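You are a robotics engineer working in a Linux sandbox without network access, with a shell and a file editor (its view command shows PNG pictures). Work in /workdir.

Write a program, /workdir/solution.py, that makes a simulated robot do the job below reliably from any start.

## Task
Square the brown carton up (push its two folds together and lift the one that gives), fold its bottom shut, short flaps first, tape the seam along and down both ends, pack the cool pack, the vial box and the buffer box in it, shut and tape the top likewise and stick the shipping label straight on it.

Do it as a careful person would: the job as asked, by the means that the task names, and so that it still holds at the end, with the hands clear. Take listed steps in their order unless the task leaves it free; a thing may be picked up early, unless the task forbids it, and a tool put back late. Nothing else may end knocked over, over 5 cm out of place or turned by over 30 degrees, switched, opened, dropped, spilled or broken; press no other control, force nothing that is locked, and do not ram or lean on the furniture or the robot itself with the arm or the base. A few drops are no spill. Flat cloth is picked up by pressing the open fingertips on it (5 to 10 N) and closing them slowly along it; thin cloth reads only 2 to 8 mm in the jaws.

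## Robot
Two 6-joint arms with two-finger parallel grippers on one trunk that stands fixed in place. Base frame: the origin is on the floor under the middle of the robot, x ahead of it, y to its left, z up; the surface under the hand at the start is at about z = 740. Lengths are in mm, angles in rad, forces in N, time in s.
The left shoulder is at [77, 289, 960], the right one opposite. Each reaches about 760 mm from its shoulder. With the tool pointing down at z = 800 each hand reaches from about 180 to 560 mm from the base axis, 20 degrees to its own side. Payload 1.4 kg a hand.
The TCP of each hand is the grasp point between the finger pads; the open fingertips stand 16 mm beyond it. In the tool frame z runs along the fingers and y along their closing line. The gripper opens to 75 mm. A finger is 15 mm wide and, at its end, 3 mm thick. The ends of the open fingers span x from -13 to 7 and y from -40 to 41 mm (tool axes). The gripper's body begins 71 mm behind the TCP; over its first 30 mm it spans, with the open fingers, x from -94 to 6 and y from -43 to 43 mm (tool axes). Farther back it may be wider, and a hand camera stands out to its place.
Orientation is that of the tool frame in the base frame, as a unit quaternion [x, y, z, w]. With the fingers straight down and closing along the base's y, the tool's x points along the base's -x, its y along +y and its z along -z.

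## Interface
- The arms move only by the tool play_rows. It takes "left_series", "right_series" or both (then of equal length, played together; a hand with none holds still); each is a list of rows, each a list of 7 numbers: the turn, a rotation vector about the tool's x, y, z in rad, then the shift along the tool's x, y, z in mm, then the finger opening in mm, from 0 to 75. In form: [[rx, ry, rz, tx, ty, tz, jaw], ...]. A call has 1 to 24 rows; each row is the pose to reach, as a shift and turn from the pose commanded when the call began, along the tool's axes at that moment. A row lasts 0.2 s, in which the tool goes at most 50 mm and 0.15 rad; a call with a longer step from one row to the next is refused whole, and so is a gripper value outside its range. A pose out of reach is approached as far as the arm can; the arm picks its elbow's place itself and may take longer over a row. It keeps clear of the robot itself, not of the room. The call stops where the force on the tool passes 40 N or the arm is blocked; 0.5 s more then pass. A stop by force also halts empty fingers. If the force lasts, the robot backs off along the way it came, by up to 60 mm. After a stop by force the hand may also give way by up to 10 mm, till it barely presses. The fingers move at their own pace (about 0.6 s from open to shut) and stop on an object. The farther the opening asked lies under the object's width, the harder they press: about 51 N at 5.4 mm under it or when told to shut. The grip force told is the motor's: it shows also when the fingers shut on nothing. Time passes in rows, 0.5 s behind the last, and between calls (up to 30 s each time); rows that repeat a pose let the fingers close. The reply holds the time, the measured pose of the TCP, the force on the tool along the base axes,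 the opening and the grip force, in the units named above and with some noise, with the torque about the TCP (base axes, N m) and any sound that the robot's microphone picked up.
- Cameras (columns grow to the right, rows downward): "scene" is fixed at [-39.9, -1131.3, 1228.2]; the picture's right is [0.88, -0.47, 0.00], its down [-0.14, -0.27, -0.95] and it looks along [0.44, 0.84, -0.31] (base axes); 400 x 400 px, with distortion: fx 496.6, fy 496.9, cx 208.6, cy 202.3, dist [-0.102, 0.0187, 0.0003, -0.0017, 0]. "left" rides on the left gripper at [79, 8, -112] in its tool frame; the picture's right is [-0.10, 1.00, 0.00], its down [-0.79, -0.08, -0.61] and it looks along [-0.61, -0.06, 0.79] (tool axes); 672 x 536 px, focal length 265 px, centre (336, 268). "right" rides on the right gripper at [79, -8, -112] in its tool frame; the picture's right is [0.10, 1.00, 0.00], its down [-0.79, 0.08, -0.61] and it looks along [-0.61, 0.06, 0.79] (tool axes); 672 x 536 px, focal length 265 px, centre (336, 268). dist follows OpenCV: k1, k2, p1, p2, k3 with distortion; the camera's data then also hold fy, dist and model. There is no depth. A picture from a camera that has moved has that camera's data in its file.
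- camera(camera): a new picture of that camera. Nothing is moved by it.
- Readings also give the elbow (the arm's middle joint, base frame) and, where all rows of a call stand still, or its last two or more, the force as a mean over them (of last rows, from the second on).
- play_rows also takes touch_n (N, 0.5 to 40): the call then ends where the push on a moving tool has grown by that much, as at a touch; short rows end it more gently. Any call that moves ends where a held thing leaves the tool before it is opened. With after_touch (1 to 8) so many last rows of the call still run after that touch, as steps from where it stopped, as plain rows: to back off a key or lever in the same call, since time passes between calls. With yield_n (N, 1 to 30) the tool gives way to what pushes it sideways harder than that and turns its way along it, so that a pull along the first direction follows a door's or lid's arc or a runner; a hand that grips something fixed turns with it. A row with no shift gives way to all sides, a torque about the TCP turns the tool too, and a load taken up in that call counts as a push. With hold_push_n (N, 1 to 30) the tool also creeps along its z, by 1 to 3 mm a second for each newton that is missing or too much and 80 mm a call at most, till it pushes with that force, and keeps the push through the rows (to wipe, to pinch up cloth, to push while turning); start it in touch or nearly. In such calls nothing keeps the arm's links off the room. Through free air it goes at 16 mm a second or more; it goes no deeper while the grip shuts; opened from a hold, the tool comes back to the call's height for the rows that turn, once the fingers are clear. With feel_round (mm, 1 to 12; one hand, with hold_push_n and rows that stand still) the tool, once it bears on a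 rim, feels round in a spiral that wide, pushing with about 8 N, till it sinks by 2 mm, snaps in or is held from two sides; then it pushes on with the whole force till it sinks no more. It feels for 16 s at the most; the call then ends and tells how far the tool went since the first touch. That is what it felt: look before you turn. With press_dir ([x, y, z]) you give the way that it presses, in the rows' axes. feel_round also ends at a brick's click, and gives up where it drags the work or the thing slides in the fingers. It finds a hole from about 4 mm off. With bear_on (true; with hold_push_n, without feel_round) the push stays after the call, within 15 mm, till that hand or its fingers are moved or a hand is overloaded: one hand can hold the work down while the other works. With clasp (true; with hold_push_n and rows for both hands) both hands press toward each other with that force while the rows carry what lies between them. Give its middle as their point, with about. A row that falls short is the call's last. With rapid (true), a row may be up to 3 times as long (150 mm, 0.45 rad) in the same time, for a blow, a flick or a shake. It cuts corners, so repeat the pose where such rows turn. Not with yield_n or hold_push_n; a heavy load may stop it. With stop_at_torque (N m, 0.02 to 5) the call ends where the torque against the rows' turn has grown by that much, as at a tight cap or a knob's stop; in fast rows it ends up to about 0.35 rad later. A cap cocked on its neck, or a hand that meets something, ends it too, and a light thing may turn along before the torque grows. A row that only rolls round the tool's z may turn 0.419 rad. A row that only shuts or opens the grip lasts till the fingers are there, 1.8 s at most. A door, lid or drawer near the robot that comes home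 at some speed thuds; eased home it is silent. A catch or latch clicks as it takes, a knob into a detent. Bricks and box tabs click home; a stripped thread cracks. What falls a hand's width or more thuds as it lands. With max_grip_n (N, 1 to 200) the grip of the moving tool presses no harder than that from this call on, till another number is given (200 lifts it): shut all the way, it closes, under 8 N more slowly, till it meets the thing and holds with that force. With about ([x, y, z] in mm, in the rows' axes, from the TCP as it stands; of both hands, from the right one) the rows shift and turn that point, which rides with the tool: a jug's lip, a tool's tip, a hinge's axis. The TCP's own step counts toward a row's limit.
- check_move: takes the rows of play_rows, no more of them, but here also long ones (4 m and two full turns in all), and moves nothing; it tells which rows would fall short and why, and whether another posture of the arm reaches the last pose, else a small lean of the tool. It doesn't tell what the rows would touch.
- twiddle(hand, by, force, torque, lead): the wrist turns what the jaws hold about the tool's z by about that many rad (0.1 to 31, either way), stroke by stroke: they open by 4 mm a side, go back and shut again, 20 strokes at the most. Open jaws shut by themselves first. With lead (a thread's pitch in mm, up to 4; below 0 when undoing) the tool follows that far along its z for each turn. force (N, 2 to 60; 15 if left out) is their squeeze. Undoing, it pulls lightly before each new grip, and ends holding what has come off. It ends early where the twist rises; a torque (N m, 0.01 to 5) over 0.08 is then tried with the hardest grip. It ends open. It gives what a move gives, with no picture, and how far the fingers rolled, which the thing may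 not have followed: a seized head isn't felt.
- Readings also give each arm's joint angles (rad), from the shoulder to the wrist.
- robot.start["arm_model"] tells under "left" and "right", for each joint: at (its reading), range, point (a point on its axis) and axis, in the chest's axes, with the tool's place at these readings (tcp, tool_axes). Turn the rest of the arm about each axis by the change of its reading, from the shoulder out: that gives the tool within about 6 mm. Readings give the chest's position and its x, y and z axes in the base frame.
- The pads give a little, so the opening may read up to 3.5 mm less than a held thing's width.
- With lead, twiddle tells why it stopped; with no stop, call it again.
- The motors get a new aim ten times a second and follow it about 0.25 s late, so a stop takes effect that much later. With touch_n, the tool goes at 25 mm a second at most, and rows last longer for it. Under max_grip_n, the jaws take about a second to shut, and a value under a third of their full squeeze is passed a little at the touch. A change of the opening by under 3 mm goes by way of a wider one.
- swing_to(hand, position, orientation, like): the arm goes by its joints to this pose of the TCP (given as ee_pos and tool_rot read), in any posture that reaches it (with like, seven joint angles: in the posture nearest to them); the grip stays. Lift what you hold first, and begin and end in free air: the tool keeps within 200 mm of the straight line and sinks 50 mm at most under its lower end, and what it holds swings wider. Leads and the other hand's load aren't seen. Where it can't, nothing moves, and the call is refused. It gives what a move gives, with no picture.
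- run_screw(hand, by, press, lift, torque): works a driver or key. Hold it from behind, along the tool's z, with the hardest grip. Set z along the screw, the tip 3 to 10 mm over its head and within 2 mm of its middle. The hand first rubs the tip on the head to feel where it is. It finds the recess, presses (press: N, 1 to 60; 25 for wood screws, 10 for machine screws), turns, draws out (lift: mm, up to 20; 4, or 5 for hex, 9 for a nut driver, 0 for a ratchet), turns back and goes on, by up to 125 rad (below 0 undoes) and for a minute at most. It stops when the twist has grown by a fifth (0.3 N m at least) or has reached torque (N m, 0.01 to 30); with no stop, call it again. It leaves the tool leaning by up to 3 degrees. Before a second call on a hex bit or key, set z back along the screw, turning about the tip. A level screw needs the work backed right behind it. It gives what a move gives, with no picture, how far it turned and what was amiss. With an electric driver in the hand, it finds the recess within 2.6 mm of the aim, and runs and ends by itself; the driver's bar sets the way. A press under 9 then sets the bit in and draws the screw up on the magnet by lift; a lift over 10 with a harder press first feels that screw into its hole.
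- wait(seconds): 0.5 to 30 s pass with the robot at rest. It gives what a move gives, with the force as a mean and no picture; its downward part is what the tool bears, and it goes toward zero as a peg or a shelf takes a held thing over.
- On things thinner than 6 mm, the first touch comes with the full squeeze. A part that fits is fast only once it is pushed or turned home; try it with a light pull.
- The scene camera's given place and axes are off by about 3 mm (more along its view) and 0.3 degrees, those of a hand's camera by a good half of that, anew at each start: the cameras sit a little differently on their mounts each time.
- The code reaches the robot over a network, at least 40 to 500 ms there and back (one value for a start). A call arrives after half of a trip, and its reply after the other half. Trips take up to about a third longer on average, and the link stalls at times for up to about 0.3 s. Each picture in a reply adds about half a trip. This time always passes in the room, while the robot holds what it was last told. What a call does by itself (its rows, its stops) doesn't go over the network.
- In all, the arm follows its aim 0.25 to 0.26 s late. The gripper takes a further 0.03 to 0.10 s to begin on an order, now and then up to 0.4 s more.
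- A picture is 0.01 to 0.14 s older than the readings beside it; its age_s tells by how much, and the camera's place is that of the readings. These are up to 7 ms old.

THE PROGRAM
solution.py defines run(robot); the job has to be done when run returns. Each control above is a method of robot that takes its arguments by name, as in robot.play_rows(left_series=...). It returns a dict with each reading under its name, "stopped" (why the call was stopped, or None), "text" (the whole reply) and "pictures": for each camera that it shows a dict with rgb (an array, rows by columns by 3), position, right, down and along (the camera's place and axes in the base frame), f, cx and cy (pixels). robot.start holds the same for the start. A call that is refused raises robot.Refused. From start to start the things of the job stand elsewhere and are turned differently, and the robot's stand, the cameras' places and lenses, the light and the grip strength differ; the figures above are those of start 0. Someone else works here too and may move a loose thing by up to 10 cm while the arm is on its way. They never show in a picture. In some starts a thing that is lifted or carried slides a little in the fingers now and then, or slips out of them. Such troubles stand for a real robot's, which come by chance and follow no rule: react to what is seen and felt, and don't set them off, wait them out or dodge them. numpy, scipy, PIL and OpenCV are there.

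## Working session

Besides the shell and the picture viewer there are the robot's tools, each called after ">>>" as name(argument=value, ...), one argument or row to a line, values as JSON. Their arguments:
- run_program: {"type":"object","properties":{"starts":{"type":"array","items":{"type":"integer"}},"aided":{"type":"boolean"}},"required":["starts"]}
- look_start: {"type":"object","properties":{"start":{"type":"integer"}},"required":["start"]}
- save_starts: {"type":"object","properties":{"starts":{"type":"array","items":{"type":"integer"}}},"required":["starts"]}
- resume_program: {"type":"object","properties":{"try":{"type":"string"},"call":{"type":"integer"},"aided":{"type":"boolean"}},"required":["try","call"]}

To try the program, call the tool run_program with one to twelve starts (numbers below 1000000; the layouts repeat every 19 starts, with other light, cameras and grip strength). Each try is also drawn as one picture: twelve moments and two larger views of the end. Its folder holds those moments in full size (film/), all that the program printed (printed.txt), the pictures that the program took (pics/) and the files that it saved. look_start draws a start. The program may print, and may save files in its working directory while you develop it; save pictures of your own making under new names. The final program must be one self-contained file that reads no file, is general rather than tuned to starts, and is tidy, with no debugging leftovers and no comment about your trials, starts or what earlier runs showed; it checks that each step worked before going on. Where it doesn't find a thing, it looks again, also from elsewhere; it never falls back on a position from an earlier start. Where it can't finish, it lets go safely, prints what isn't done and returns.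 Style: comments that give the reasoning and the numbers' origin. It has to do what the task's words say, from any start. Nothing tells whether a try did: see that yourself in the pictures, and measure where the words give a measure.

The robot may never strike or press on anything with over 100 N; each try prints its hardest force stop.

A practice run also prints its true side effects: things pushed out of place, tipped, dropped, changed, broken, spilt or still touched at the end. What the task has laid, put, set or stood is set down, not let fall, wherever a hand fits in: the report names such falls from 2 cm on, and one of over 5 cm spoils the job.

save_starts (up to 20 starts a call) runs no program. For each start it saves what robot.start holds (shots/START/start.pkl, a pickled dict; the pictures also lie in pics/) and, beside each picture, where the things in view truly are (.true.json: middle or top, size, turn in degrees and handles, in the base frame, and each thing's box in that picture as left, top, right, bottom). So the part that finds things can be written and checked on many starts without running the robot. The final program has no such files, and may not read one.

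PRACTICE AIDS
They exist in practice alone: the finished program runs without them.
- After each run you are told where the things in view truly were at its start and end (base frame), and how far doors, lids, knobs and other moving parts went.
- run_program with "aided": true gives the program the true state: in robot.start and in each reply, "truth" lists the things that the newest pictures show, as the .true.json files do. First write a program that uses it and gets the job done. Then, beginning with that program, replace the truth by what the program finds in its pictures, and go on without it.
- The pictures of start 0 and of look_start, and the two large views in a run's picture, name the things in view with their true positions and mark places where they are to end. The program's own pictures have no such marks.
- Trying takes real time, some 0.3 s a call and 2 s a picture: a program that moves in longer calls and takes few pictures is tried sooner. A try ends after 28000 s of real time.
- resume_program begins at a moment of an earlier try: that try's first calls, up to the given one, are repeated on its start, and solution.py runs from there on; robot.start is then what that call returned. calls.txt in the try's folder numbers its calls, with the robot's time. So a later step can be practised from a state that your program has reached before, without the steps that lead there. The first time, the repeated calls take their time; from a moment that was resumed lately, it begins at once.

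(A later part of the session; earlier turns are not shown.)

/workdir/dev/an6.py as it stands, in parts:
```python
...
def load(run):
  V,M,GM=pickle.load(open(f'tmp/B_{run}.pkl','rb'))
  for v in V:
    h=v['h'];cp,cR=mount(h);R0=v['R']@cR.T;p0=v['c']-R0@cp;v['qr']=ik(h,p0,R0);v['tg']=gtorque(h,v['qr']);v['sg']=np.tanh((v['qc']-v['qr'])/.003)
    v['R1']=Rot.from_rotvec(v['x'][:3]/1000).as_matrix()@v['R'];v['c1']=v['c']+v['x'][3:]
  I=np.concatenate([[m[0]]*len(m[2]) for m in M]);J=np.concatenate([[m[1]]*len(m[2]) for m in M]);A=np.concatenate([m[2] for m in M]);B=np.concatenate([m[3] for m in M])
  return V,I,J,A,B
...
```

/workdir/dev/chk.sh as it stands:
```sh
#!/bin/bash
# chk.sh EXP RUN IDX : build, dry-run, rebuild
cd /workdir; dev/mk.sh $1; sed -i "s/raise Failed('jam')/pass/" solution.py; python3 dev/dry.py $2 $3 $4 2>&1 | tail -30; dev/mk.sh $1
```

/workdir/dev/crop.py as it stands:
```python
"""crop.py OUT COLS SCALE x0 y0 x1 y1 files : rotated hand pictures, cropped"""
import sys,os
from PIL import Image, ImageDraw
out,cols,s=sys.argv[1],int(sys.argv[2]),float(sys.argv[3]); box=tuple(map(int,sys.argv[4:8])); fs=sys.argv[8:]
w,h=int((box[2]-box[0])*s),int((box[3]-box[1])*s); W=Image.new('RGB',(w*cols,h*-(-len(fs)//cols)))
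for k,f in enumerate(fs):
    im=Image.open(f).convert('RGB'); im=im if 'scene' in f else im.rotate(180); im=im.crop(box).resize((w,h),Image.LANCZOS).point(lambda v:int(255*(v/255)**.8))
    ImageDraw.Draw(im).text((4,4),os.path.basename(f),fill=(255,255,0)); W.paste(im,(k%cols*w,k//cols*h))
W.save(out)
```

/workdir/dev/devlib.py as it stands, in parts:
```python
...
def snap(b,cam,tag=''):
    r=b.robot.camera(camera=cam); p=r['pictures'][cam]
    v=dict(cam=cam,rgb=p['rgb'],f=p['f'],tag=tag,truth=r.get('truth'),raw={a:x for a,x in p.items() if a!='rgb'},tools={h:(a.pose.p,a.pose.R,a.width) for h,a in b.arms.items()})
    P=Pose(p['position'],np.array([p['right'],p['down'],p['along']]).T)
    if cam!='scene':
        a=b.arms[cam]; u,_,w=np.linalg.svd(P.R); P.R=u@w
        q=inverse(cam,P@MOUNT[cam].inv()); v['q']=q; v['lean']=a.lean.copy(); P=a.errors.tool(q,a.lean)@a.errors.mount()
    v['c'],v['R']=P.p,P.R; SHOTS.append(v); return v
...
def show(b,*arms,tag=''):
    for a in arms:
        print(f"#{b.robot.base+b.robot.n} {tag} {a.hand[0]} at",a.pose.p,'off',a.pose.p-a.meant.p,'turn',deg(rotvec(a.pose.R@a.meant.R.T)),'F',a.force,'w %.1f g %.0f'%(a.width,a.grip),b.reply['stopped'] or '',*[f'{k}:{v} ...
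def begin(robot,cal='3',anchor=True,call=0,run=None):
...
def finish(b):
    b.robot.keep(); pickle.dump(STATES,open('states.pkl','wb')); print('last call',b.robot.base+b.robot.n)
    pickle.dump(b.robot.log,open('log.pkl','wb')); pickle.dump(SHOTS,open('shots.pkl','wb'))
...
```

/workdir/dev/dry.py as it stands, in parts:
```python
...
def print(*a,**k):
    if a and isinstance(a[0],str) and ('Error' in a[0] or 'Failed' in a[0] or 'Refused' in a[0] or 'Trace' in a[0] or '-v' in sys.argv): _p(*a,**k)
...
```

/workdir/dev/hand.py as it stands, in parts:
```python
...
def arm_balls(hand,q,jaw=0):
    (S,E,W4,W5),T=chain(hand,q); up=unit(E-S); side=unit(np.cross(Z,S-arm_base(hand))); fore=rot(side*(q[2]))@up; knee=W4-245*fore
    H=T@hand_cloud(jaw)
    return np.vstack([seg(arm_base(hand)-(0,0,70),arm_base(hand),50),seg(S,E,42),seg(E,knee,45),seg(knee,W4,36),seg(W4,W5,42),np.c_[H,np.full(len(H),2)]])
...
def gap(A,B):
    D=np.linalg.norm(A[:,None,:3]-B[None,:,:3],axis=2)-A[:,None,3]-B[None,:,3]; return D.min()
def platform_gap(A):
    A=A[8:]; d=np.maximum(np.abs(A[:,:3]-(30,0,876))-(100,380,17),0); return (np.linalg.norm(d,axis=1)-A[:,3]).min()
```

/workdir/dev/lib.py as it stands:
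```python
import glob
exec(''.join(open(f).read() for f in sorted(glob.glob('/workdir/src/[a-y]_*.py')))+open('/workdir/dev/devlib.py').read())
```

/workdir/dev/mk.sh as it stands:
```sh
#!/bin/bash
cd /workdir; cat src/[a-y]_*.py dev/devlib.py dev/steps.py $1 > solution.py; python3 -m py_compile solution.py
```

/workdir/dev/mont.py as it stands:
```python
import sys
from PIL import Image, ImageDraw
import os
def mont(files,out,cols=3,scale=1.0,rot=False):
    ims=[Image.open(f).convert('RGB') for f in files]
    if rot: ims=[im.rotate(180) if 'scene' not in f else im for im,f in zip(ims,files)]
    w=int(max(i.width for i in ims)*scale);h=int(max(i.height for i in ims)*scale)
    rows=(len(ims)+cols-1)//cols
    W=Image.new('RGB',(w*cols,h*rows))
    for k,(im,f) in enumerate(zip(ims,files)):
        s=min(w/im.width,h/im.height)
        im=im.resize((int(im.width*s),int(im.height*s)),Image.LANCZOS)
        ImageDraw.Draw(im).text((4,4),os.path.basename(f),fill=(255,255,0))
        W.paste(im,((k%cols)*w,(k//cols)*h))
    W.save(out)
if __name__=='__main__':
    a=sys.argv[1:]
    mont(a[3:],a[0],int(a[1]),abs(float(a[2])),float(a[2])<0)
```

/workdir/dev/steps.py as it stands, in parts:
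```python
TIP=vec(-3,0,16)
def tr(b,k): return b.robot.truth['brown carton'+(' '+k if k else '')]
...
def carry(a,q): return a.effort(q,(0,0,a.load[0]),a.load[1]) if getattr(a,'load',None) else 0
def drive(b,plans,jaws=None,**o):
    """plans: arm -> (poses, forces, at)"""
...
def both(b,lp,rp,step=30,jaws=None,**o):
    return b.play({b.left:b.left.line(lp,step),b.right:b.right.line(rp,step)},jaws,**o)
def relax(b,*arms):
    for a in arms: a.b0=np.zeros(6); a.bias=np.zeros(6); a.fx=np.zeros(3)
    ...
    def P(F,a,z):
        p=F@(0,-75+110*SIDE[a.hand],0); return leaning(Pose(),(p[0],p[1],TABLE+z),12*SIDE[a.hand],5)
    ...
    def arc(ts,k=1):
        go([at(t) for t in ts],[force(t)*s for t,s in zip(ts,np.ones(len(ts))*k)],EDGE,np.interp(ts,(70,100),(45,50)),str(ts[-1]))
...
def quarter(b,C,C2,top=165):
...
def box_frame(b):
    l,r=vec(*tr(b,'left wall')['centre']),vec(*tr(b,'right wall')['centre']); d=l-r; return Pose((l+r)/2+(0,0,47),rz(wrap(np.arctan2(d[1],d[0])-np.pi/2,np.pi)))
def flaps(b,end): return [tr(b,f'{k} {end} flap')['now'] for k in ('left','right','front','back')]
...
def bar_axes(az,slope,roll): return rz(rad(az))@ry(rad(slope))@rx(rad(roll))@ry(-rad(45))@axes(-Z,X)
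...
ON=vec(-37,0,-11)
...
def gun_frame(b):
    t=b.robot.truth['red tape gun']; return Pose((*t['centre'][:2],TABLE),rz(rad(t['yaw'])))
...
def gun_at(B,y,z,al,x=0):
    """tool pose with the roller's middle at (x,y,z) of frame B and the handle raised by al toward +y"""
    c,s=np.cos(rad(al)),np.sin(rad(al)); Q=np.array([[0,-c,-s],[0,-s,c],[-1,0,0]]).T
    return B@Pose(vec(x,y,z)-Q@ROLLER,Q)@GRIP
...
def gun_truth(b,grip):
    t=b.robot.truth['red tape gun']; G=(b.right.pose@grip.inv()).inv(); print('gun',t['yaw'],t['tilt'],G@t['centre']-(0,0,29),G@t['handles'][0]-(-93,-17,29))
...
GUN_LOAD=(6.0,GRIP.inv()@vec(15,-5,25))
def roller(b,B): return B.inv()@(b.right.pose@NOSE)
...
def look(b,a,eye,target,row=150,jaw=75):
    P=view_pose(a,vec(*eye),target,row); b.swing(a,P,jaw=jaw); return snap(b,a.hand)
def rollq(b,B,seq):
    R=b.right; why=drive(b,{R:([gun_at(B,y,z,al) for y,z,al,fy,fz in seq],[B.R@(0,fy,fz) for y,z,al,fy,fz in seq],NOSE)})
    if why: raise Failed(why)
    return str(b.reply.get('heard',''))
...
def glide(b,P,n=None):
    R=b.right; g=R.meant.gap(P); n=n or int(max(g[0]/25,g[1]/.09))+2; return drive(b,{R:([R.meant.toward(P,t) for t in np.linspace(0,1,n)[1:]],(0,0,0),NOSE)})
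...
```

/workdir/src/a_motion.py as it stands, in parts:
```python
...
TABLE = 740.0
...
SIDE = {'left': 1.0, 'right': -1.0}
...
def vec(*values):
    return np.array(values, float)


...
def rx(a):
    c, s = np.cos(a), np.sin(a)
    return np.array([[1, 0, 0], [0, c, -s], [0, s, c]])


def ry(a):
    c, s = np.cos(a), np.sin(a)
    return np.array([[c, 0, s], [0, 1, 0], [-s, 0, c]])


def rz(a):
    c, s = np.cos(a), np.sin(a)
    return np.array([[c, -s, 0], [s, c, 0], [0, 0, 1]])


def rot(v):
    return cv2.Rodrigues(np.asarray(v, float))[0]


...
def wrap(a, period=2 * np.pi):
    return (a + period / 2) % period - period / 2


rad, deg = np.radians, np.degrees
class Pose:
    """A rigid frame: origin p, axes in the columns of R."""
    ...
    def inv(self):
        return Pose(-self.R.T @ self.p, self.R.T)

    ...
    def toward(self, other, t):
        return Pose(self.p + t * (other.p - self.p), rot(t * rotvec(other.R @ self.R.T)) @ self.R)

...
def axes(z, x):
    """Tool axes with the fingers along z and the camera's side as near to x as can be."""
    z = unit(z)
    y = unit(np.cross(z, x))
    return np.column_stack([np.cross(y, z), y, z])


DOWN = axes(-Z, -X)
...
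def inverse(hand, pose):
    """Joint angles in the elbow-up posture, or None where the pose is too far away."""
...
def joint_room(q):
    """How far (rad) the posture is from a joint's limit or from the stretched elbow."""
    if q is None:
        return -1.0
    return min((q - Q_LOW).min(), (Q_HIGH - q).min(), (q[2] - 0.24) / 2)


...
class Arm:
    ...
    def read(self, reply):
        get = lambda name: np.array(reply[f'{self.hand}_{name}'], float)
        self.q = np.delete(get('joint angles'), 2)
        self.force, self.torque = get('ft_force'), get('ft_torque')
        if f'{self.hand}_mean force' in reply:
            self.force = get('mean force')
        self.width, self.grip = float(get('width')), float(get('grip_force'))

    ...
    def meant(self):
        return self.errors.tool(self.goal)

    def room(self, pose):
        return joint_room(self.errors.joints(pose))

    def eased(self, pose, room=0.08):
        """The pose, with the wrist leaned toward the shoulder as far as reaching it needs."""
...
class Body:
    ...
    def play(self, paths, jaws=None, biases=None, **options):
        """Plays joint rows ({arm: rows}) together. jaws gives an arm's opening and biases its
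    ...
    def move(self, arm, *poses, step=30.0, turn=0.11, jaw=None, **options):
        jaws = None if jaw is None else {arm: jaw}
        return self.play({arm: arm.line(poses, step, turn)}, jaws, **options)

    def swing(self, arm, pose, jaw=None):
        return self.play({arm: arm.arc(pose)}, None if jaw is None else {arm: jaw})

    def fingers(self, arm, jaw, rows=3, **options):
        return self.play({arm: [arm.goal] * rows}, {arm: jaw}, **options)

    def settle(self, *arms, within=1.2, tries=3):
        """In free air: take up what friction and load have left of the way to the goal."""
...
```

```bash
cd /workdir; cat dev/e19.py dev/e20.py dev/e18.py dev/e12.py; cat > tmp/s3.py <<'E'
exec(open('/workdir/dev/lib.py').read()); exec(open('/workdir/dev/steps.py').read()); exec(open('/workdir/dev/hand.py').read())
def turn_pose(hand,B,t,off=0,lean=28,sp=0):
    s=SIDE[hand]; out=rz(t)@(s*X); Q=rot(np.cross(Z,out)*rad(lean))@rz(sp)@axes(-Z,-s*Y)
    return B@Pose(out*(78.5+4+off)-22*Z-Q@TIP,Q)
for top in (920,848):
  for cx in (370,400):
    B=Pose((cx,0,top))
    for t in range(0,181,30):
        q={h:inverse(h,turn_pose(h,B,rad(t))) for h in SIDE}
        print(top,cx,t,*['%.2f'%joint_room(q[h]) for h in SIDE],'gap %.0f'%gap(*[arm_balls(h,q[h])[::2] for h in SIDE]) if min(joint_room(x) for x in q.values())>0 else '', [int(platform_gap(arm_balls(h,q[h]))) for h in SIDE if q[h] is not None])
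E
python tmp/s3.py
```

```text
def run(robot):
    b=begin(robot,'7',call=107,run='044_start7');L,R=b.left,b.right
    try:
        B=box_frame(b)+(0,0,7); MEMO['B']=(B.p,B.R); print(B.p,deg(B.yaw))
        pick_gun(b,CARRY); Q=rz(rad(70)); G=Pose(vec(420,-400,TABLE)-Q@(37,8,0),Q); put_gun(b,G,CARRY)
        b.robot.truth['red tape gun']=dict(b.robot.truth['red tape gun'],centre=list(G.p),yaw=70)
        pick_gun(b,GRIP); b.move(R,R.eased(R.meant+(0,0,130)))
        b.swing(R,gun_at(B,-220,30,90)); b.settle(R); show(b,R,tag='ready'); snap(b,'right'); snap(b,'scene'); gun_truth(b,GRIP)
    except Exception as e: print(repr(e))
    finish(b)
def run(robot):
    b=begin(robot,'7',call=147,run='045_start7');L,R=b.left,b.right
    try:
        B=Pose(*MEMO['B'])+(-4,0,0); R.load=GUN_LOAD; R.b0=R.bias-carry(R,R.goal)
        roll(b,B,[(y,z,95,0,0) for y,z in np.linspace((-210,25),(-140,-25),5)])
        roll(b,B,[(y,-25,95,f,0) for y,f in ((-135,0),(-130,0),(-126,0),(-124,1),(-123,2),(-123,4),(-123,4))])
        roll(b,B,[(-123,z,95,3,0) for z in np.linspace(-22,0,8)])
        roll(b,B,[(y,z,95,f,0) for y,z,f in ((-123,4,2),(-122,8,1),(-120,12,0),(-116,15,0),(-112,16,0),(-108,16,0),(-104,16,0))])
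        roll(b,B,[(-104,12,95,0,-f) for f in (0,1,2,3,4)])
        for y0 in (-100,-80,-60): roll(b,B,[(y,11.5,95,0,-6) for y in np.linspace(y0,y0+16,5)])
        roll(b,B,[(-44,11.5,95,0,-f) for f in (8,10,12,12)])
        snap(b,'left'); b.play({L:L.line([L.meant+(0,0,15),L.meant+(0,40,50)],10)},biases={L:np.zeros(6)}); relax(b,L); print(flaps(b,'bottom'))
        b.swing(L,L.eased(Pose((470,90,1030),rz(rad(30))@ry(-rad(25))@DOWN))); snap(b,'left')
        b.swing(L,L.eased(Pose((430,120,1010),rz(rad(-80))@ry(-rad(55))@DOWN))); b.fingers(L,75); snap(b,'left'); snap(b,'scene'); gun_truth(b,GRIP); print([k for k in b.robot.truth if 'carton' not in k])
    except Exception as e: print(repr(e))
    finish(b)
def gun_frame(b):
    t=b.robot.truth['red tape gun']; return Pose((*t['centre'][:2],TABLE),rz(rad(t['yaw'])))
def run(robot):
    b=begin(robot,'7',call=88);L,R=b.left,b.right
    try:
        snap(b,'scene'); long_flaps(b,box_frame(b),'bottom'); print('hold',b.robot.base+b.robot.n)
        P=Pose((470,-340,930),rz(rad(10))@DOWN); b.swing(R,R.eased(P),jaw=75); snap(b,'right'); G=gun_frame(b)
        for p,yaw,back in (((40,-18,130),0,0),((150,-18,90),0,10),((120,-110,80),50,30),((120,60,80),-50,30),((-40,-18,80),0,10)):
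            b.swing(R,R.eased(G@Pose(p,rz(rad(yaw))@ry(-rad(back))@DOWN),.25)); snap(b,'right')
    except Exception as e: print(repr(e))
    finish(b)
def run(robot):
    b=begin(robot,'7');L,R=b.left,b.right
    try:
        drag(b,Pose((375,20,TABLE)))
        square(b); snap(b,'scene'); print(carton_truth(b))
        F=lying_frame(b); print('flip from call',b.robot.n)
        if abs(th(b)-90)<12:
            quarter(b,F+(0,0,76.5),Pose((390,0,TABLE+126.5))); snap(b,'scene')
    except Exception as e: print(repr(e))
    finish(b)
920 370 0 -1.00 -0.53  [54]
920 370 30 -0.37 -0.29  [35, 53]
920 370 60 0.23 -0.04  [48, 54]
920 370 90 0.15 0.15 gap 80 [53, 53]
920 370 120 -0.04 0.23  [54, 48]
920 370 150 -0.29 -0.37  [53, 35]
920 370 180 -0.53 -1.00  [54]
920 400 0 -1.00 -0.44  [54]
920 400 30 -1.00 -0.22  [54]
920 400 60 0.23 0.00 gap 117 [46, 54]
920 400 90 0.18 0.18 gap 80 [52, 52]
920 400 120 0.00 0.23 gap 109 [54, 46]
920 400 150 -0.22 -1.00  [54]
920 400 180 -0.44 -1.00  [54]
848 370 0 -1.00 -0.53  [53]
848 370 30 -0.02 -0.29  [37, 54]
848 370 60 0.23 -0.04  [47, 54]
848 370 90 0.15 0.15 gap 80 [52, 52]
848 370 120 -0.04 0.23  [54, 47]
848 370 150 -0.29 -0.02  [54, 37]
848 370 180 -0.53 -1.00  [53]
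848 400 0 -1.00 -0.44  [53]
848 400 30 -1.00 -0.22  [54]
848 400 60 0.25 0.00 gap 117 [44, 53]
848 400 90 0.18 0.18 gap 80 [51, 51]
848 400 120 0.00 0.25 gap 109 [53, 44]
848 400 150 -0.22 -1.00  [54]
848 400 180 -0.44 -1.00  [53]
```

```bash
cd /workdir; cat >> dev/steps.py <<'E'
def against(Q,point,normal,depth):
    """pose with axes Q whose shut fingers reach `depth` below a wall's upper edge and touch it at `point`"""
    tip=vec((-10,-3,16),(-10,3,16),(6,-3,16),(6,3,16))@Q.T; root=vec((-90,-33,-66),(-90,33,-66),(6,-33,-66),(6,33,-66))@Q.T
    top=tip[:,2].min()+depth; k=(top-tip[:,2])/(root[:,2]-tip[:,2]); pts=np.r_[tip,tip+k[:,None]*(root-tip)]
    p=point-pts[4:].mean(0); return Pose(p-normal*((p+pts-point)@normal).min(),Q)
def turn_box(b,B,centre):
    """B: middle of the shut upper face; half a turn by two strokes"""
    arms=(b.left,b.right); a0=B.yaw; mid=(B.p+np.r_[centre,B.p[2]])/2
    for C,D,turn,point,normal in ((B,mid,rad(105)-a0,vec(78.5,85,0),X),(Pose(mid,rz(rad(105))),np.r_[centre,B.p[2]],rad(75),vec(55,-113.5,0),-Y)):
        def at(a,t,off=0,up=0):
            s=SIDE[a.hand]; F=Pose(C.p+t*(D-C.p),rz(t*turn)@C.R); n=F.R@normal*s; p=F@(point*s)+n*off+Z*up
            return against(a.eased(Pose(p,rx(-s*rad(25))@DOWN),.25).R,p,n,22)
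        b.play({a:a.arc(at(a,0,25,60)) for a in arms},jaws={a:0 for a in arms}); both(b,*[[at(a,0,18,30),at(a,0,15)] for a in arms],step=15); b.settle(*arms)
        both(b,*[[at(a,t) for t in np.linspace(0,1,int(turn/.09)+2)]+[at(a,1)]*2 for a in arms],step=12); b.settle(*arms,tries=1)
        both(b,*[[at(a,1,15),at(a,1,25,60)] for a in arms],step=15); relax(b,*arms); snap(b,'scene'); print('turned',box_frame(b).p,deg(box_frame(b).yaw))
def hold_pose(B,y=68,off=0): Q=bar_axes(-135,4,28); return B@Pose(vec(1,y,2+off)-Q@ON,Q)
def hold_box(b,B):
    L=b.left; b.swing(L,L.eased(hold_pose(B,off=45)+(0,60,15)),jaw=0); b.move(L,hold_pose(B,off=30),hold_pose(B,off=12),step=20); b.settle(L); L.b0=L.bias.copy()
    drive(b,{L:([hold_pose(B,off=o) for o in (6,2,0,0,0)],[(0,0,-f) for f in (0,1,4,10,16)],ON)})
def tape_pass(b,B,end=25):
    """B: middle of the upper face"""
    L,R=b.left,b.right; al=95; W=-125
    glide(b,gun_at(B,-165,-20,al)); glide(b,gun_at(B,W-14,-52,al)); b.settle(R,within=2); R.b0=R.bias-carry(R,R.goal); print('ready',roller(b,B))
    seq=[(W-8,-52,0,0),(W-2,-52,.5,0),(W,-52,3,0),(W,-52,7,0),(W,-52,7.5,0)]+[(W,z,7.5,1.5) for z in np.linspace(-46,-12,6)]+[(W,-12,7.5,1.5),(W,-12,3,0),(W-3,-8,0,0),(W-3,6,0,0),(W+5,15,0,0),(W+15,17,0,0),(-104,15,0,0),(-104,12,0,-2),(-104,11.5,0,-6),(-104,11.5,0,-8),(-104,11.5,0,-8)]
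    why=drive(b,{R:([gun_at(B,y,z,al) for y,z,fy,fz in seq],[B.R@(0,fy,fz) for y,z,fy,fz in seq],NOSE),L:([hold_pose(B)]*len(seq),[B.R@(0,-.4*fy,-24) for y,z,fy,fz in seq],ON)})
    print('wall',why,b.reply.get('heard'),roller(b,B),box_frame(b).p,R.width)
    print('top',rollq(b,B,[(y,11.5,al,1,-8) for y in np.linspace(-98,-45,10)]),roller(b,B),box_frame(b).p)
    drive(b,{L:([hold_pose(B,off=o) for o in (0,0,0,8,25)],[(0,0,-f) for f in (16,8,1,0,0)],ON)}); relax(b,L); b.move(L,L.eased(hold_pose(B,off=60)+(0,90,0)))
    print('top',rollq(b,B,[(y,11.5,al,1,-8) for y in np.linspace(-39,end,11)]),roller(b,B),box_frame(b).p)
    rollq(b,B,[(end,z,al,0,-f) for z,f in ((11.5,4),(12,0),(25,0),(45,0))]); relax(b,R); glide(b,gun_at(B,-140,70,al)); print('off',b.reply.get('heard'),box_frame(b).p,flaps(b,MEMO.get('end','bottom')))
def station(): Q=rz(rad(70)); return Pose(vec(420,-400,TABLE)-Q@(37,8,0),Q)
def gun_down(b,B):
    R=b.right; glide(b,gun_at(B,-260,60,95)); P=station()@GRIP; drive(b,{R:([R.meant.toward(P+(0,0,110),t) for t in np.linspace(0,1,18)[1:]],(0,0,0),NOSE)})
    glide(b,P+(0,0,20)); drive(b,{R:([P+(0,0,z) for z in (14,8,3,0,0,0)],[(0,0,-f*GUN_LOAD[0]) for f in (0,0,0,.3,.7,1)],GUN_LOAD[1])}); show(b,R,tag='put'); R.load=None; relax(b,R); b.fingers(R,60); b.move(R,P+(0,0,110)); snap(b,'right'); print(gun_frame(b).p-station().p,deg(gun_frame(b).yaw))
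def gun_up(b,B):
    R=b.right; P=gun_frame(b)@GRIP
    b.swing(R,R.eased(P+(0,0,120)),jaw=60); snap(b,'right'); P=gun_frame(b)@GRIP; b.move(R,P+(0,0,45)); b.settle(R); b.move(R,P,step=12); b.settle(R); b.fingers(R,0,rows=5); R.b0=R.bias.copy(); R.load=GUN_LOAD
    drive(b,{R:([P+(0,0,z) for z in (0,0,4,10,20,40,70,100)],[(0,0,-f*GUN_LOAD[0]) for f in (.6,.2,0,0,0,0,0,0)],GUN_LOAD[1])}); R.b0=np.zeros(6)
    glide(b,gun_at(B,-260,40,95)); snap(b,'right'); gun_truth(b,GRIP)
E
cat > dev/e30.py <<'E'
def run(robot):
    b=begin(robot,'7',call=147,run='045_start7');L,R=b.left,b.right
    try:
        B=Pose(*MEMO['B'])+(-4,0,0); R.load=GUN_LOAD; relax(b,R)
        tape_pass(b,B); gun_down(b,B); print('call',b.robot.base+b.robot.n); snap(b,'scene')
        turn_box(b,box_frame(b)+(0,0,7),(390,10)); print('call',b.robot.base+b.robot.n)
        B=box_frame(b)+(-4,0,7); gun_up(b,B); hold_box(b,B); snap(b,'left'); tape_pass(b,B); gun_down(b,B)
        look(b,R,(330,-370,1000),(385,-113,880)); look(b,L,(330,370,1000),(385,113,880))
    except Exception as e: print(repr(e))
    finish(b)
E
dev/chk.sh dev/e30.py 045_start7 40
```

```text
dry ok, t=167
```

>>> resume_program(
  try="045_start7",
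  call=147,
  aided=true,
)

```text
start 7: the program ran to its end; ended at 445 s after 81 calls; force stops 0; side effects: none; picture: runs/061_start7/film.png
truly, at the start (base frame, mm): brown carton middle [415.0, 75.0, 742.0], turned -90.0 degrees; cool pack middle [554.0, 380.0, 752.0], turned 157.0 degrees; brown carton inside top [370.0, 75.0, 818.0], turned -90.0 degrees; vial box middle [370.0, 260.0, 760.0], turned -2.0 degrees; buffer box middle [502.0, 255.0, 758.0], turned -47.0 degrees; shipping label middle [600.0, -225.0, 815.0], turned -90.0 degrees; brown carton back bottom flap middle [326.0, -75.0, 751.0], turned to 0.0 degrees (shut 90.0, open 0.0); brown carton left bottom flap middle [330.0, 110.0, 748.0], turned to 0.0 degrees (shut 90.0, open 0.0); brown carton back wall middle [415.0, -75.0, 751.0], turned to 178.0 degrees (shut 90.0, open 0.0); brown carton front bottom flap middle [326.0, 75.0, 742.0], turned to 0.0 degrees (shut 90.0, open 0.0); brown carton left wall middle [415.0, 110.0, 748.0], turned to 2.0 degrees (shut 90.0, open 0.0); brown carton back top flap middle [504.0, -75.0, 751.0], turned to 0.0 degrees (shut 90.0, open 0.0); brown carton left top flap middle [500.0, 110.0, 748.0], turned to 0.0 degrees (shut 90.0, open 0.0); brown carton front top flap middle [504.0, 75.0, 742.0], turned to 0.0 degrees (shut 90.0, open 0.0); red tape gun middle [439.0, -351.0, 769.0], turned 10.0 degrees; label feeder middle [626.0, -225.0, 777.0], turned -90.0 degrees
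truly, at the end (base frame, mm): brown carton middle [460.0, 6.0, 866.0], turned 88.0 degrees; cool pack middle [554.0, 380.0, 752.0], turned 157.0 degrees; brown carton inside top [383.0, 9.0, 911.0], turned 88.0 degrees; vial box middle [300.0, 448.0, 760.0], turned 0.0 degrees; buffer box middle [429.0, 452.0, 758.0], turned 1.0 degrees; shipping label middle [600.0, -225.0, 815.0], turned -90.0 degrees; brown carton right wall middle [387.0, 122.0, 866.0], turned to 89.2 degrees (shut 90.0, open 0.0); brown carton right bottom flap middle [385.0, 83.0, 911.0], turned to 92.8 degrees (shut 90.0, open 0.0); brown carton left wall middle [380.0, -102.0, 866.0], turned to 89.2 degrees (shut 90.0, open 0.0); brown carton left bottom flap middle [381.0, -64.0, 911.0], turned to 93.4 degrees (shut 90.0, open 0.0); brown carton back bottom flap middle [345.0, 12.0, 917.0], turned to 90.5 degrees (shut 90.0, open 0.0); brown carton right top flap middle [387.0, 122.0, 782.0], turned to -0.0 degrees (shut 90.0, open 0.0); brown carton front bottom flap middle [422.0, 8.0, 917.0], turned to 90.5 degrees (shut 90.0, open 0.0); brown carton left top flap middle [380.0, -102.0, 782.0], turned to 0.0 degrees (shut 90.0, open 0.0); brown carton back wall middle [307.0, 13.0, 866.0], turned to 90.8 degrees (shut 90.0, open 0.0); red tape gun middle [416.0, -439.0, 769.0], turned 70.0 degrees
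truly, parts that move: brown carton back bottom flap turns from 90 (shut) to 0 (open) degrees: 0 at the start, -0.6 to 90.7 on the way, 90.5 at the end; brown carton left bottom flap turns from 90 (shut) to 0 (open) degrees: 0 at the start, 0 to 148.1 on the way, 93.4 at the end; brown carton back wall turns from 90 (shut) to 0 (open) degrees: 178 at the start, 45 to 178 on the way, 90.8 at the end; brown carton front bottom flap turns from 90 (shut) to 0 (open) degrees: 0 at the start, 0 to 90.6 on the way, 90.5 at the end; brown carton left wall turns from 90 (shut) to 0 (open) degrees: 2 at the start, 2 to 135 on the way, 89.2 at the end; brown carton back top flap turns from 90 (shut) to 0 (open) degrees: 0 at the start, 0 to 2.4 on the way, 0.9 at the end; brown carton left top flap turns from 90 (shut) to 0 (open) degrees: 0 at the start, 0 to 0 on the way, 0 at the end; brown carton front top flap turns from 90 (shut) to 0 (open) degrees: 0 at the start, -2 to 0.3 on the way, 0.3 at the end
ready [  -0.4 -138.4  -50.3]
wall None rip, rip [  -1.4 -104.5    9.2] [388.  -1. 913.] 22.0
top rip, rip [  1.2 -42.2  11. ] [388.  -1. 913.]
top rip, rip [ 0.6 28.4 10.9] [388.  -1. 913.]
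off snap [388.  -1. 913.] [94.8, 92.0, 90.6, 90.6]
#160 put r at [ 419.9 -481.1  769.2] off [ 1.5 -2.   1.2] turn [-0.4 -0.9 -0.2] F [ 2.2 -1.2  2.7] w 22.0 g 57 
[ 3.1 -0.5  0. ] 70.0
call 163
turned [387.    5.5 913. ] -77.33212513793741
turned [384.5  10.  913. ] -1.789910608246062
call 184
gun 83.0 91 [2.5 0.2 4.6] [1.7 0.6 5. ]
ready [   0.9 -137.8  -52.7]
wall None rip, rip, rip [   2.5 -104.2    8.2] [383.5  10.  913. ] 21.9
top rip, rip [  2.9 -41.7   8.6] [383.5  10.  913. ]
top rip, rip [ 2.9 29.9  8.9] [383.5  10.  913. ]
off snap [383.5  10.  913. ] [93.3, 92.8, 90.5, 90.5]
#220 put r at [ 419.7 -479.7  765.6] off [ 1.3 -0.6 -2.3] turn [-0.2 -0.4  0.1] F [ 2.5 -1.3  2. ] w 21.9 g 57 
[ 1.1 -1.5  0. ] 70.0
last call 228
```

```bash
cd /workdir; python dev/crop.py tmp/m.png 2 1.5 150 220 522 536 $(ls runs/061_start7/pics/*t.png | tail -2)
```

```text
(no output)
```

View /workdir/tmp/m.png

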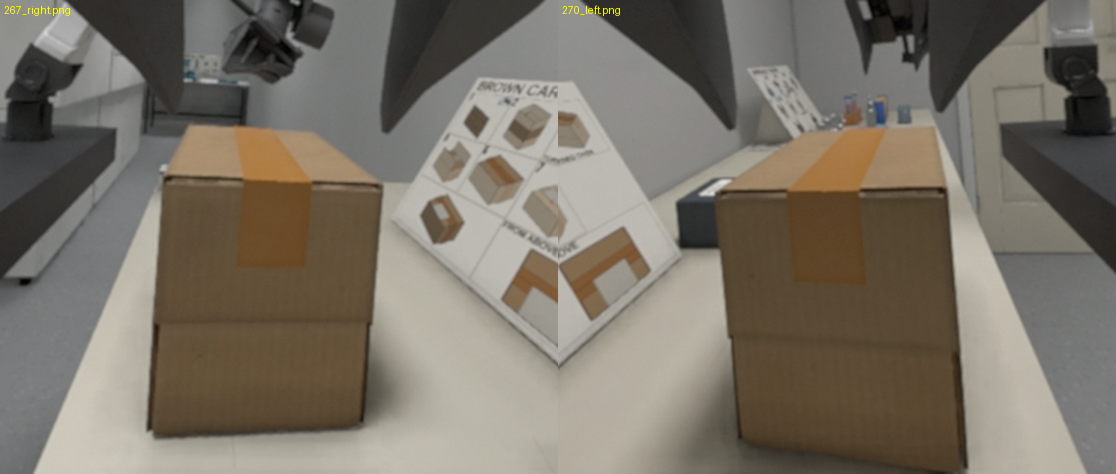

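```bash
cd /workdir; ls -ld --time-style=full-iso runs/005_*/{solution.py,film.png,calls.txt} runs/061_start7/{solution.py,film.png,calls.txt}; ls -l --time-style=full-iso runs/005_start3/pics | sed -n '2p;$p';  ls -l --time-style=full-iso runs/005_start7/pics | sed -n '2p;$p'; ls -l --time-style=full-iso runs/005_start22/pics | sed -n '2p;$p'; ls -l --time-style=full-iso runs/061_start7/pics | awk '{print $7,$9}' | grep png | head -40; tail -2 runs/005_start*/calls.txt; python - <<'E'
import pickle
S=pickle.load(open('/workdir/runs/061_start7/states.pkl','rb'))[228]['truth']
for k in ('cool pack','vial box','buffer box','shipping label','label feeder','brown carton inside','brown carton'): print(S[k])
E
```

```text
-rw-r--r-- 1 agent agent  622207 1970-01-01 00:00:00.000000000 +0000 runs/005_start22/film.png
-rw-r--r-- 1 agent agent    2137 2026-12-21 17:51:21.707140598 +0000 runs/005_start22/solution.py
-rw-r--r-- 1 agent agent    1639 1970-01-01 00:00:00.000000000 +0000 runs/005_start3/calls.txt
-rw-r--r-- 1 agent agent 1079934 1970-01-01 00:00:00.000000000 +0000 runs/005_start3/film.png
-rw-r--r-- 1 agent agent    2137 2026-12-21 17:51:22.883726275 +0000 runs/005_start3/solution.py
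-rw-r--r-- 1 agent agent    1640 1970-01-01 00:00:00.000000000 +0000 runs/005_start7/calls.txt
-rw-r--r-- 1 agent agent 1057428 1970-01-01 00:00:00.000000000 +0000 runs/005_start7/film.png
-rw-r--r-- 1 agent agent    2137 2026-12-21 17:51:23.035249226 +0000 runs/005_start7/solution.py
-rw-r--r-- 1 agent agent    4765 1970-01-01 00:00:00.000000000 +0000 runs/061_start7/calls.txt
-rw-r--r-- 1 agent agent 1077269 1970-01-01 00:00:00.000000000 +0000 runs/061_start7/film.png
-rw-r--r-- 1 agent agent   39858 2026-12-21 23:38:29.459481911 +0000 runs/061_start7/solution.py
-rw-r--r-- 1 agent agent    197 1970-01-01 00:00:00.000000000 +0000 000_left.json
-rw-r--r-- 1 agent agent 427877 1970-01-01 00:00:00.000000000 +0000 105_left.png
-rw-r--r-- 1 agent agent    196 1970-01-01 00:00:00.000000000 +0000 000_left.json
-rw-r--r-- 1 agent agent 407887 1970-01-01 00:00:00.000000000 +0000 107_left.png
-rw-r--r-- 1 agent agent    197 1970-01-01 00:00:00.000000000 +0000 000_left.json
-rw-r--r-- 1 agent agent 211878 1970-01-01 00:00:00.000000000 +0000 000_scene.png
00:00:00.000000000 181_scene.png
00:00:00.000000000 199_right.png
00:00:00.000000000 200_scene.png
00:00:00.000000000 211_scene.png
00:00:00.000000000 222_scene.png
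00:00:00.000000000 224_right.png
00:00:00.000000000 238_right.png
00:00:00.000000000 245_left.png
00:00:00.000000000 264_right.png
00:00:00.000000000 267_right.png
00:00:00.000000000 270_left.png
{'name': 'cool pack', 'centre': [554.0, 380.0, 752.0], 'size': [122.0, 55.0, 24.0], 'yaw': 157.0, 'tilt': 0, 'foot_top_z': [740.0, 764.0]}
{'name': 'vial box', 'centre': [300.0, 448.0, 760.0], 'size': [105.0, 52.0, 40.0], 'yaw': 0.0, 'tilt': 0, 'foot_top_z': [740.0, 780.0]}
{'name': 'buffer box', 'centre': [429.0, 452.0, 758.0], 'size': [85.0, 46.0, 36.0], 'yaw': 1.0, 'tilt': 0, 'foot_top_z': [740.0, 776.0]}
{'name': 'shipping label', 'centre': [600.0, -225.0, 815.0], 'size': [76.0, 114.0, 0.0], 'yaw': -90.0, 'tilt': 0, 'foot_top_z': [814.0, 816.0]}
{'name': 'label feeder', 'centre': [626.0, -225.0, 777.0], 'size': [120.0, 118.0, 75.0], 'yaw': -90.0, 'tilt': 0, 'foot_top_z': [740.0, 815.0]}
{'name': 'brown carton inside', 'top': [383.0, 9.0, 911.0], 'size': [208.0, 138.0], 'yaw': 88.0}
{'name': 'brown carton', 'centre': [460.0, 6.0, 866.0], 'size': [220.0, 101.0, 4.0], 'yaw': 88.0, 'tilt': 90, 'foot_top_z': [816.0, 917.0]}tail: option used in invalid context -- 2
```

```bash
cd /workdir; cat >> dev/steps.py <<'E'
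def wall_frame(b):
    l,r=vec(*tr(b,'left wall')['centre']),vec(*tr(b,'right wall')['centre']); d=l-r; return Pose((l+r)/2,rz(wrap(np.arctan2(d[1],d[0])-np.pi/2,np.pi)))
def item_pose(b,name):
    t=b.robot.truth[name]; return Pose((*t['centre'][:2],t['foot_top_z'][0]),rz(rad(t['yaw']))),t['size']
def pack(b,name,B,x,floor,tilt,tipz):
    """B: frame on the table under the box's middle; tipz: fingertips above the item's underside"""
    L=b.left; I,size=item_pose(b,name); G=Pose((0,0,tipz+16),axes(-Z,X))
    I=max((I,I@Pose(R=rz(np.pi))),key=lambda I:L.room(I@G+(0,0,20))); P=I@G
    b.swing(L,L.eased(P+(0,0,110)),jaw=75); snap(b,'left'); b.move(L,L.eased(P+(0,0,45))); b.settle(L); b.move(L,P,step=12); b.settle(L); b.fingers(L,0,rows=5,max_grip_n=25); show(b,L,tag='grip')
    b.move(L,L.eased(P+(0,0,60)),step=15); b.move(L,L.eased(Pose((*P.p[:2],1000),P.R)),step=35)
    def at(x,tilt,up=0,G=G): 
        Q=ry(-np.sign(x)*rad(tilt))@rz(np.pi/2); return B@Pose((x,-5,floor+up+size[1]/2*np.sin(rad(tilt))),Q)@G
    b.swing(L,at(0,0,215-floor)); b.settle(L); show(b,L,tag='over'); snap(b,'left')
    b.move(L,at(0,0,60),step=20); b.move(L,at(x*.6,tilt*.6,30),at(x,tilt,10),step=10); b.settle(L); b.move(L,at(x,tilt,0),step=4); show(b,L,tag='down')
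    b.fingers(L,L.width+8,rows=4,max_grip_n=200); b.move(L,at(x*.6,tilt,22),at(0,0,50),step=10)
    if name=='cool pack':
        b.fingers(L,0); T=lambda x,z,t:B@Pose(vec(x,-5,z)-ry(rad(t))@axes(-Z,Y)@vec(0,0,16),ry(rad(t))@axes(-Z,Y))
        b.move(L,T(-36,45,16),step=12); b.move(L,T(-36,14,16),step=8); b.settle(L); b.move(L,T(15,14,-2),step=5); b.settle(L,tries=1); show(b,L,tag='pushed'); b.move(L,T(0,16,0),T(0,60,0),step=12)
    b.move(L,at(0,0,200-floor),step=25); relax(b,L); b.fingers(L,75); snap(b,'left'); W=wall_frame(b); t=b.robot.truth[name]; print(name,W.inv()@t['centre'],t['yaw'],t['tilt'],'box',W.p,deg(W.yaw),flaps(b,'top'))
E
cat > dev/e31.py <<'E'
def run(robot):
    b=begin(robot,'7',call=228,run='061_start7');L,R=b.left,b.right
    try:
        quarter(b,wall_frame(b),Pose((390,0,TABLE+78.5))); snap(b,'scene'); print(wall_frame(b).p,deg(wall_frame(b).yaw))
        quarter(b,wall_frame(b),Pose((390,0,TABLE+54))); snap(b,'scene'); print(wall_frame(b).p,deg(wall_frame(b).yaw),'call',b.robot.base+b.robot.n)
        b.swing(R,Pose((330,-330,1000),DOWN))
        for name,x,floor,tilt,tipz in (('cool pack',0,7,0,7),('vial box',-17,7,12,19),('buffer box',-15,47,4,14)):
            W=wall_frame(b); pack(b,name,Pose((*W.p[:2],TABLE),W.R),x,floor,tilt,tipz); print('call',b.robot.base+b.robot.n)
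    except Exception as e: print(repr(e))
    finish(b)
E
sed -i "s/quarter(b,wall_frame(b),Pose((390,0,TABLE+54)))/quarter(b,Pose((390,0,818)),Pose((390,0,TABLE+54)))/" dev/e31.py; dev/chk.sh dev/e31.py 061_start7 81;  sed -i "s/quarter(b,Pose((390,0,818)),/quarter(b,wall_frame(b),/" dev/e31.py; dev/mk.sh dev/e31.py
```

```text
Failed('the left arm does not reach [383.   5. 978.]')
dry ok, t=73
```

```bash
cd /workdir; cat > tmp/s4.py <<'E'
exec(open('/workdir/dev/lib.py').read())
for c in ((390,0),(390,40),(370,40),(380,70)):
  for tx in (Y,-Y):
    print(c,tx[1],['%.2f'%joint_room(inverse('left',Pose((*c,z),axes(-Z,tx)))) for z in (770,850,900,930,950,970,990)])
E
python tmp/s4.py
```

```text
(390, 0) 1.0 ['0.47', '0.34', '0.15', '0.01', '-0.12', '-1.00', '-1.00']
(390, 0) -1.0 ['-0.17', '-0.17', '-0.17', '-0.17', '-0.17', '-0.17', '-0.17']
(390, 40) 1.0 ['0.58', '0.44', '0.27', '0.15', '0.06', '-0.04', '-0.16']
(390, 40) -1.0 ['-0.09', '-0.09', '-0.09', '-0.09', '-0.09', '-0.09', '-0.09']
(370, 40) 1.0 ['0.63', '0.49', '0.31', '0.20', '0.11', '0.02', '-0.08']
(370, 40) -1.0 ['-0.12', '-0.12', '-0.12', '-0.12', '-0.12', '-0.12', '-0.12']
(380, 70) 1.0 ['0.67', '0.52', '0.35', '0.23', '0.15', '0.07', '-0.02']
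(380, 70) -1.0 ['-0.04', '-0.04', '-0.04', '-0.04', '-0.04', '-0.04', '-0.04']
```

```bash
cd /workdir; python - <<'E'
s=open('dev/steps.py').read()
s=s.replace("return B@Pose((x,-5,floor+up+size[1]/2*np.sin(rad(tilt))),Q)@G","return L.eased(B@Pose((x,-5,floor+up+size[1]/2*np.sin(rad(tilt))),Q)@G,.12)")
s=s.replace("b.swing(L,at(0,0,215-floor))","b.swing(L,at(0,0,205-floor))").replace("b.move(L,at(0,0,60),step=20)","b.move(L,at(0,0,170-floor),at(0,0,140-floor),at(0,0,60),step=20)").replace("b.move(L,at(0,0,200-floor),step=25)","b.move(L,at(0,0,150-floor),at(0,0,200-floor),step=25)")
open('dev/steps.py','w').write(s)
E
sed -i "s/Pose((390,0,TABLE+54))/Pose((380,45,TABLE+54))/; s/Pose((390,0,TABLE+78.5))/Pose((390,20,TABLE+78.5))/" dev/e31.py; dev/chk.sh dev/e31.py 061_start7 81
```

```text
dry ok, t=196
```

>>> resume_program(
  try="061_start7",
  call=228,
  aided=true,
)

```text
start 7: the program ran to its end; ended at 640 s after 113 calls; force stops 2, the hardest at 40 N; side effects: none; picture: runs/062_start7/film.png
truly, at the start (base frame, mm): brown carton middle [415.0, 75.0, 742.0], turned -90.0 degrees; cool pack middle [554.0, 380.0, 752.0], turned 157.0 degrees; brown carton inside top [370.0, 75.0, 818.0], turned -90.0 degrees; vial box middle [370.0, 260.0, 760.0], turned -2.0 degrees; buffer box middle [502.0, 255.0, 758.0], turned -47.0 degrees; shipping label middle [600.0, -225.0, 815.0], turned -90.0 degrees; brown carton back bottom flap middle [326.0, -75.0, 751.0], turned to 0.0 degrees (shut 90.0, open 0.0); brown carton left bottom flap middle [330.0, 110.0, 748.0], turned to 0.0 degrees (shut 90.0, open 0.0); brown carton back wall middle [415.0, -75.0, 751.0], turned to 178.0 degrees (shut 90.0, open 0.0); brown carton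 front bottom flap middle [326.0, 75.0, 742.0], turned to 0.0 degrees (shut 90.0, open 0.0); brown carton left wall middle [415.0, 110.0, 748.0], turned to 2.0 degrees (shut 90.0, open 0.0); brown carton back top flap middle [504.0, -75.0, 751.0], turned to 0.0 degrees (shut 90.0, open 0.0); brown carton left top flap middle [500.0, 110.0, 748.0], turned to 0.0 degrees (shut 90.0, open 0.0); brown carton front top flap middle [504.0, 75.0, 742.0], turned to 0.0 degrees (shut 90.0, open 0.0); red tape gun middle [439.0, -351.0, 769.0], turned 10.0 degrees; label feeder middle [626.0, -225.0, 777.0], turned -90.0 degrees
truly, at the end (base frame, mm): brown carton middle [300.0, 45.0, 792.0], turned 89.0 degrees; cool pack middle [386.0, 73.0, 759.0], turned 87.0 degrees; vial box middle [370.0, 31.0, 788.0], turned -89.0 degrees; buffer box middle [369.0, 33.0, 827.0], turned -91.0 degrees; shipping label middle [600.0, -225.0, 815.0], turned -90.0 degrees; brown carton front top flap middle [301.0, 45.0, 881.0], turned to 0.8 degrees (shut 90.0, open 0.0); brown carton back top flap middle [454.0, 45.0, 881.0], turned to -0.7 degrees (shut 90.0, open 0.0); brown carton left top flap middle [376.0, -66.0, 877.0], turned to 0.3 degrees (shut 90.0, open 0.0); brown carton right top flap middle [378.0, 157.0, 877.0], turned to -0.0 degrees (shut 90.0, open 0.0); brown carton back wall middle [454.0, 45.0, 792.0], turned to 90.8 degrees (shut 90.0, open 0.0); brown carton left wall middle [376.0, -67.0, 792.0], turned to 89.2 degrees (shut 90.0, open 0.0); brown carton right wall middle [379.0, 157.0, 792.0], turned to 89.2 degrees (shut 90.0, open 0.0); brown carton front bottom flap middle [338.0, 45.0, 742.0], turned to 90.0 degrees (shut 90.0, open 0.0); brown carton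 back bottom flap middle [416.0, 46.0, 742.0], turned to 90.0 degrees (shut 90.0, open 0.0); brown carton left bottom flap middle [376.0, -28.0, 745.0], turned to 89.7 degrees (shut 90.0, open 0.0); brown carton right bottom flap middle [378.0, 119.0, 745.0], turned to 89.7 degrees (shut 90.0, open 0.0)
truly, parts that move: brown carton back bottom flap turns from 90 (shut) to 0 (open) degrees: 0 at the start, 0 to 90.7 on the way, 90 at the end; brown carton left bottom flap turns from 90 (shut) to 0 (open) degrees: 0 at the start, 0 to 95.1 on the way, 89.7 at the end; brown carton back wall turns from 90 (shut) to 0 (open) degrees: 178 at the start, 90.8 to 178 on the way, 90.8 at the end; brown carton front bottom flap turns from 90 (shut) to 0 (open) degrees: 0 at the start, 0 to 90.6 on the way, 90 at the end; brown carton left wall turns from 90 (shut) to 0 (open) degrees: 2 at the start, 2 to 89.3 on the way, 89.2 at the end; brown carton back top flap turns from 90 (shut) to 0 (open) degrees: 0 at the start, -9.3 to 1.1 on the way, -0.7 at the end; brown carton left top flap turns from 90 (shut) to 0 (open) degrees: 0 at the start, -2.4 to 0.3 on the way, 0.3 at the end; brown carton front top flap turns from 90 (shut) to 0 (open) degrees: 0 at the start, -1.5 to 0.9 on the way, 0.8 at the end
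.0] y89 t91 | carton inside [394.0, 9.0, 911.0] y88 tNone
#248  l at [389.9 171.4 812.1] off [0.9 4.1 7.7] turn [ 1.5 -1.  -1.4] F [-6.6  8.8  8.7] w 74.6 g 0 
#248  r at [390.2 -83.3 811.3] off [ 1.3 -6.   7. ] turn [-2.4 -0.2  0.7] F [ -8.5 -11.6  12.7] w 74.2 g 0 
#249  l at [393.3 198.2 815.9] off [ 4.3 -4.1  8.6] turn [-0.8 -0.6 -0.2] F [-4.  -2.7  3.3] w 74.4 g 0 
#249  r at [ 391.5 -105.2  818. ] off [ 2.6  7.1 10.7] turn [ 1.6 -1.   0.3] F [-2.8  3.8  5.2] w 74.5 g 0 
l 89.2 | b 90.8 | r 89.2 | bottom l91 r91 f90 b90 | top l0 r0 f0 b0 | carton [298.0, 44.0, 792.0] y90 t90 | carton inside [394.0, 9.0, 911.0] y88 tNone
[375.  45. 792.] 0.0 call 251
#258 grip l at [554.8 379.2 765.9] off [ 1.4 -0.6  2.9] turn [-0.1 -0.5 -0.4] F [-4.6 -0.5  1. ] w 55.0 g 22 
#264 over l at [374.3  41.8 966.7] off [-0.5  1.7 -1.3] turn [0.2 0.3 0.5] F [-0.5  2.   0.9] w 55.0 g 21 
#271 down l at [374.2  38.4 781.2] off [-0.4 -2.  11.2] turn [-0.2 -0.2 -0.1] F [ 2.2 -3.  10.5] w 55.0 g 21 
!! 276 the left forearm leant on something, up to 9 N 
!! 277 the left forearm leant on something, up to 15 N 
!! 278 the left forearm leant on something, up to 20 N 
!! 279 the left forearm leant on something, up to 23 N 
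!! 280 the left forearm leant on something, up to 23 N 
#281 pushed l at [364.3  38.3 776.8] off [-24.7  -2.    6.8] turn [ 1.7  3.4 -1.1] F [-6.8 -7.5 35.6] w 0.2 g 44 
!! 283 the left forearm leant on something, up to 4 N 
cool pack [  7.4  27.  -33. ] 87.0 3 box [375.5  45.  792. ] -0.25578303073927355 [0.3, -0.0, 0.8, -1.1]
call 285
#292 grip l at [297.4 448.  773.3] off [-2.2  0.3 -1.8] turn [0.3 0.  0.3] F [0.2 0.  1.4] w 50.9 g 21 
#298 over l at [373.8  40.4 978.9] off [-1.4  0.3 -1.1] turn [ 0.3  0.6 -0.4] F [-2.5  2.2 -1.3] w 50.9 g 21 
#305 down l at [368.7  36.6 804.7] off [ 3.1 -3.5 18. ] turn [-0.8 -1.1 -0.2] F [ 1.2 -0.7 22.9] w 50.9 g 26 
!! 306 the left forearm leant on something, up to 39 N 
vial box [ -7.3 -14.1  -3. ] -89.0 3 box [377.5  45.  792. ] -0.76730831508971 [0.3, -0.0, 0.8, -0.7]
call 311
#322 grip l at [425.9 450.5 767.8] off [-2.6 -1.2 -2.2] turn [-0.   0.2  0.1] F [ 2.8  1.4 -0.8] w 45.5 g 23 
#328 over l at [378.8  37.  979.2] off [ 1.6 -3.1  4.1] turn [-0.8 -0.8 -0. ] F [-1.7  1.1 -1.2] w 45.5 g 22 
#335 down l at [366.5  38.9 837.1] off [ 2.2 -1.4 18.5] turn [-0.3 -1.3 -0.3] F [-0.1 -2.7 24.6] w 46.1 g 24 
buffer box [ -8.3 -12.1  35. ] -91.0 3 box [377.5  45.  792. ] -0.76730831508971 [0.3, -0.0, 0.8, -0.7]
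call 341
last call 341
```

```bash
cd /workdir; python dev/mont.py tmp/m.png 3 -0.7 $(ls runs/062_start7/pics/*t.png | tail -9)
```

```text
(no output)
```

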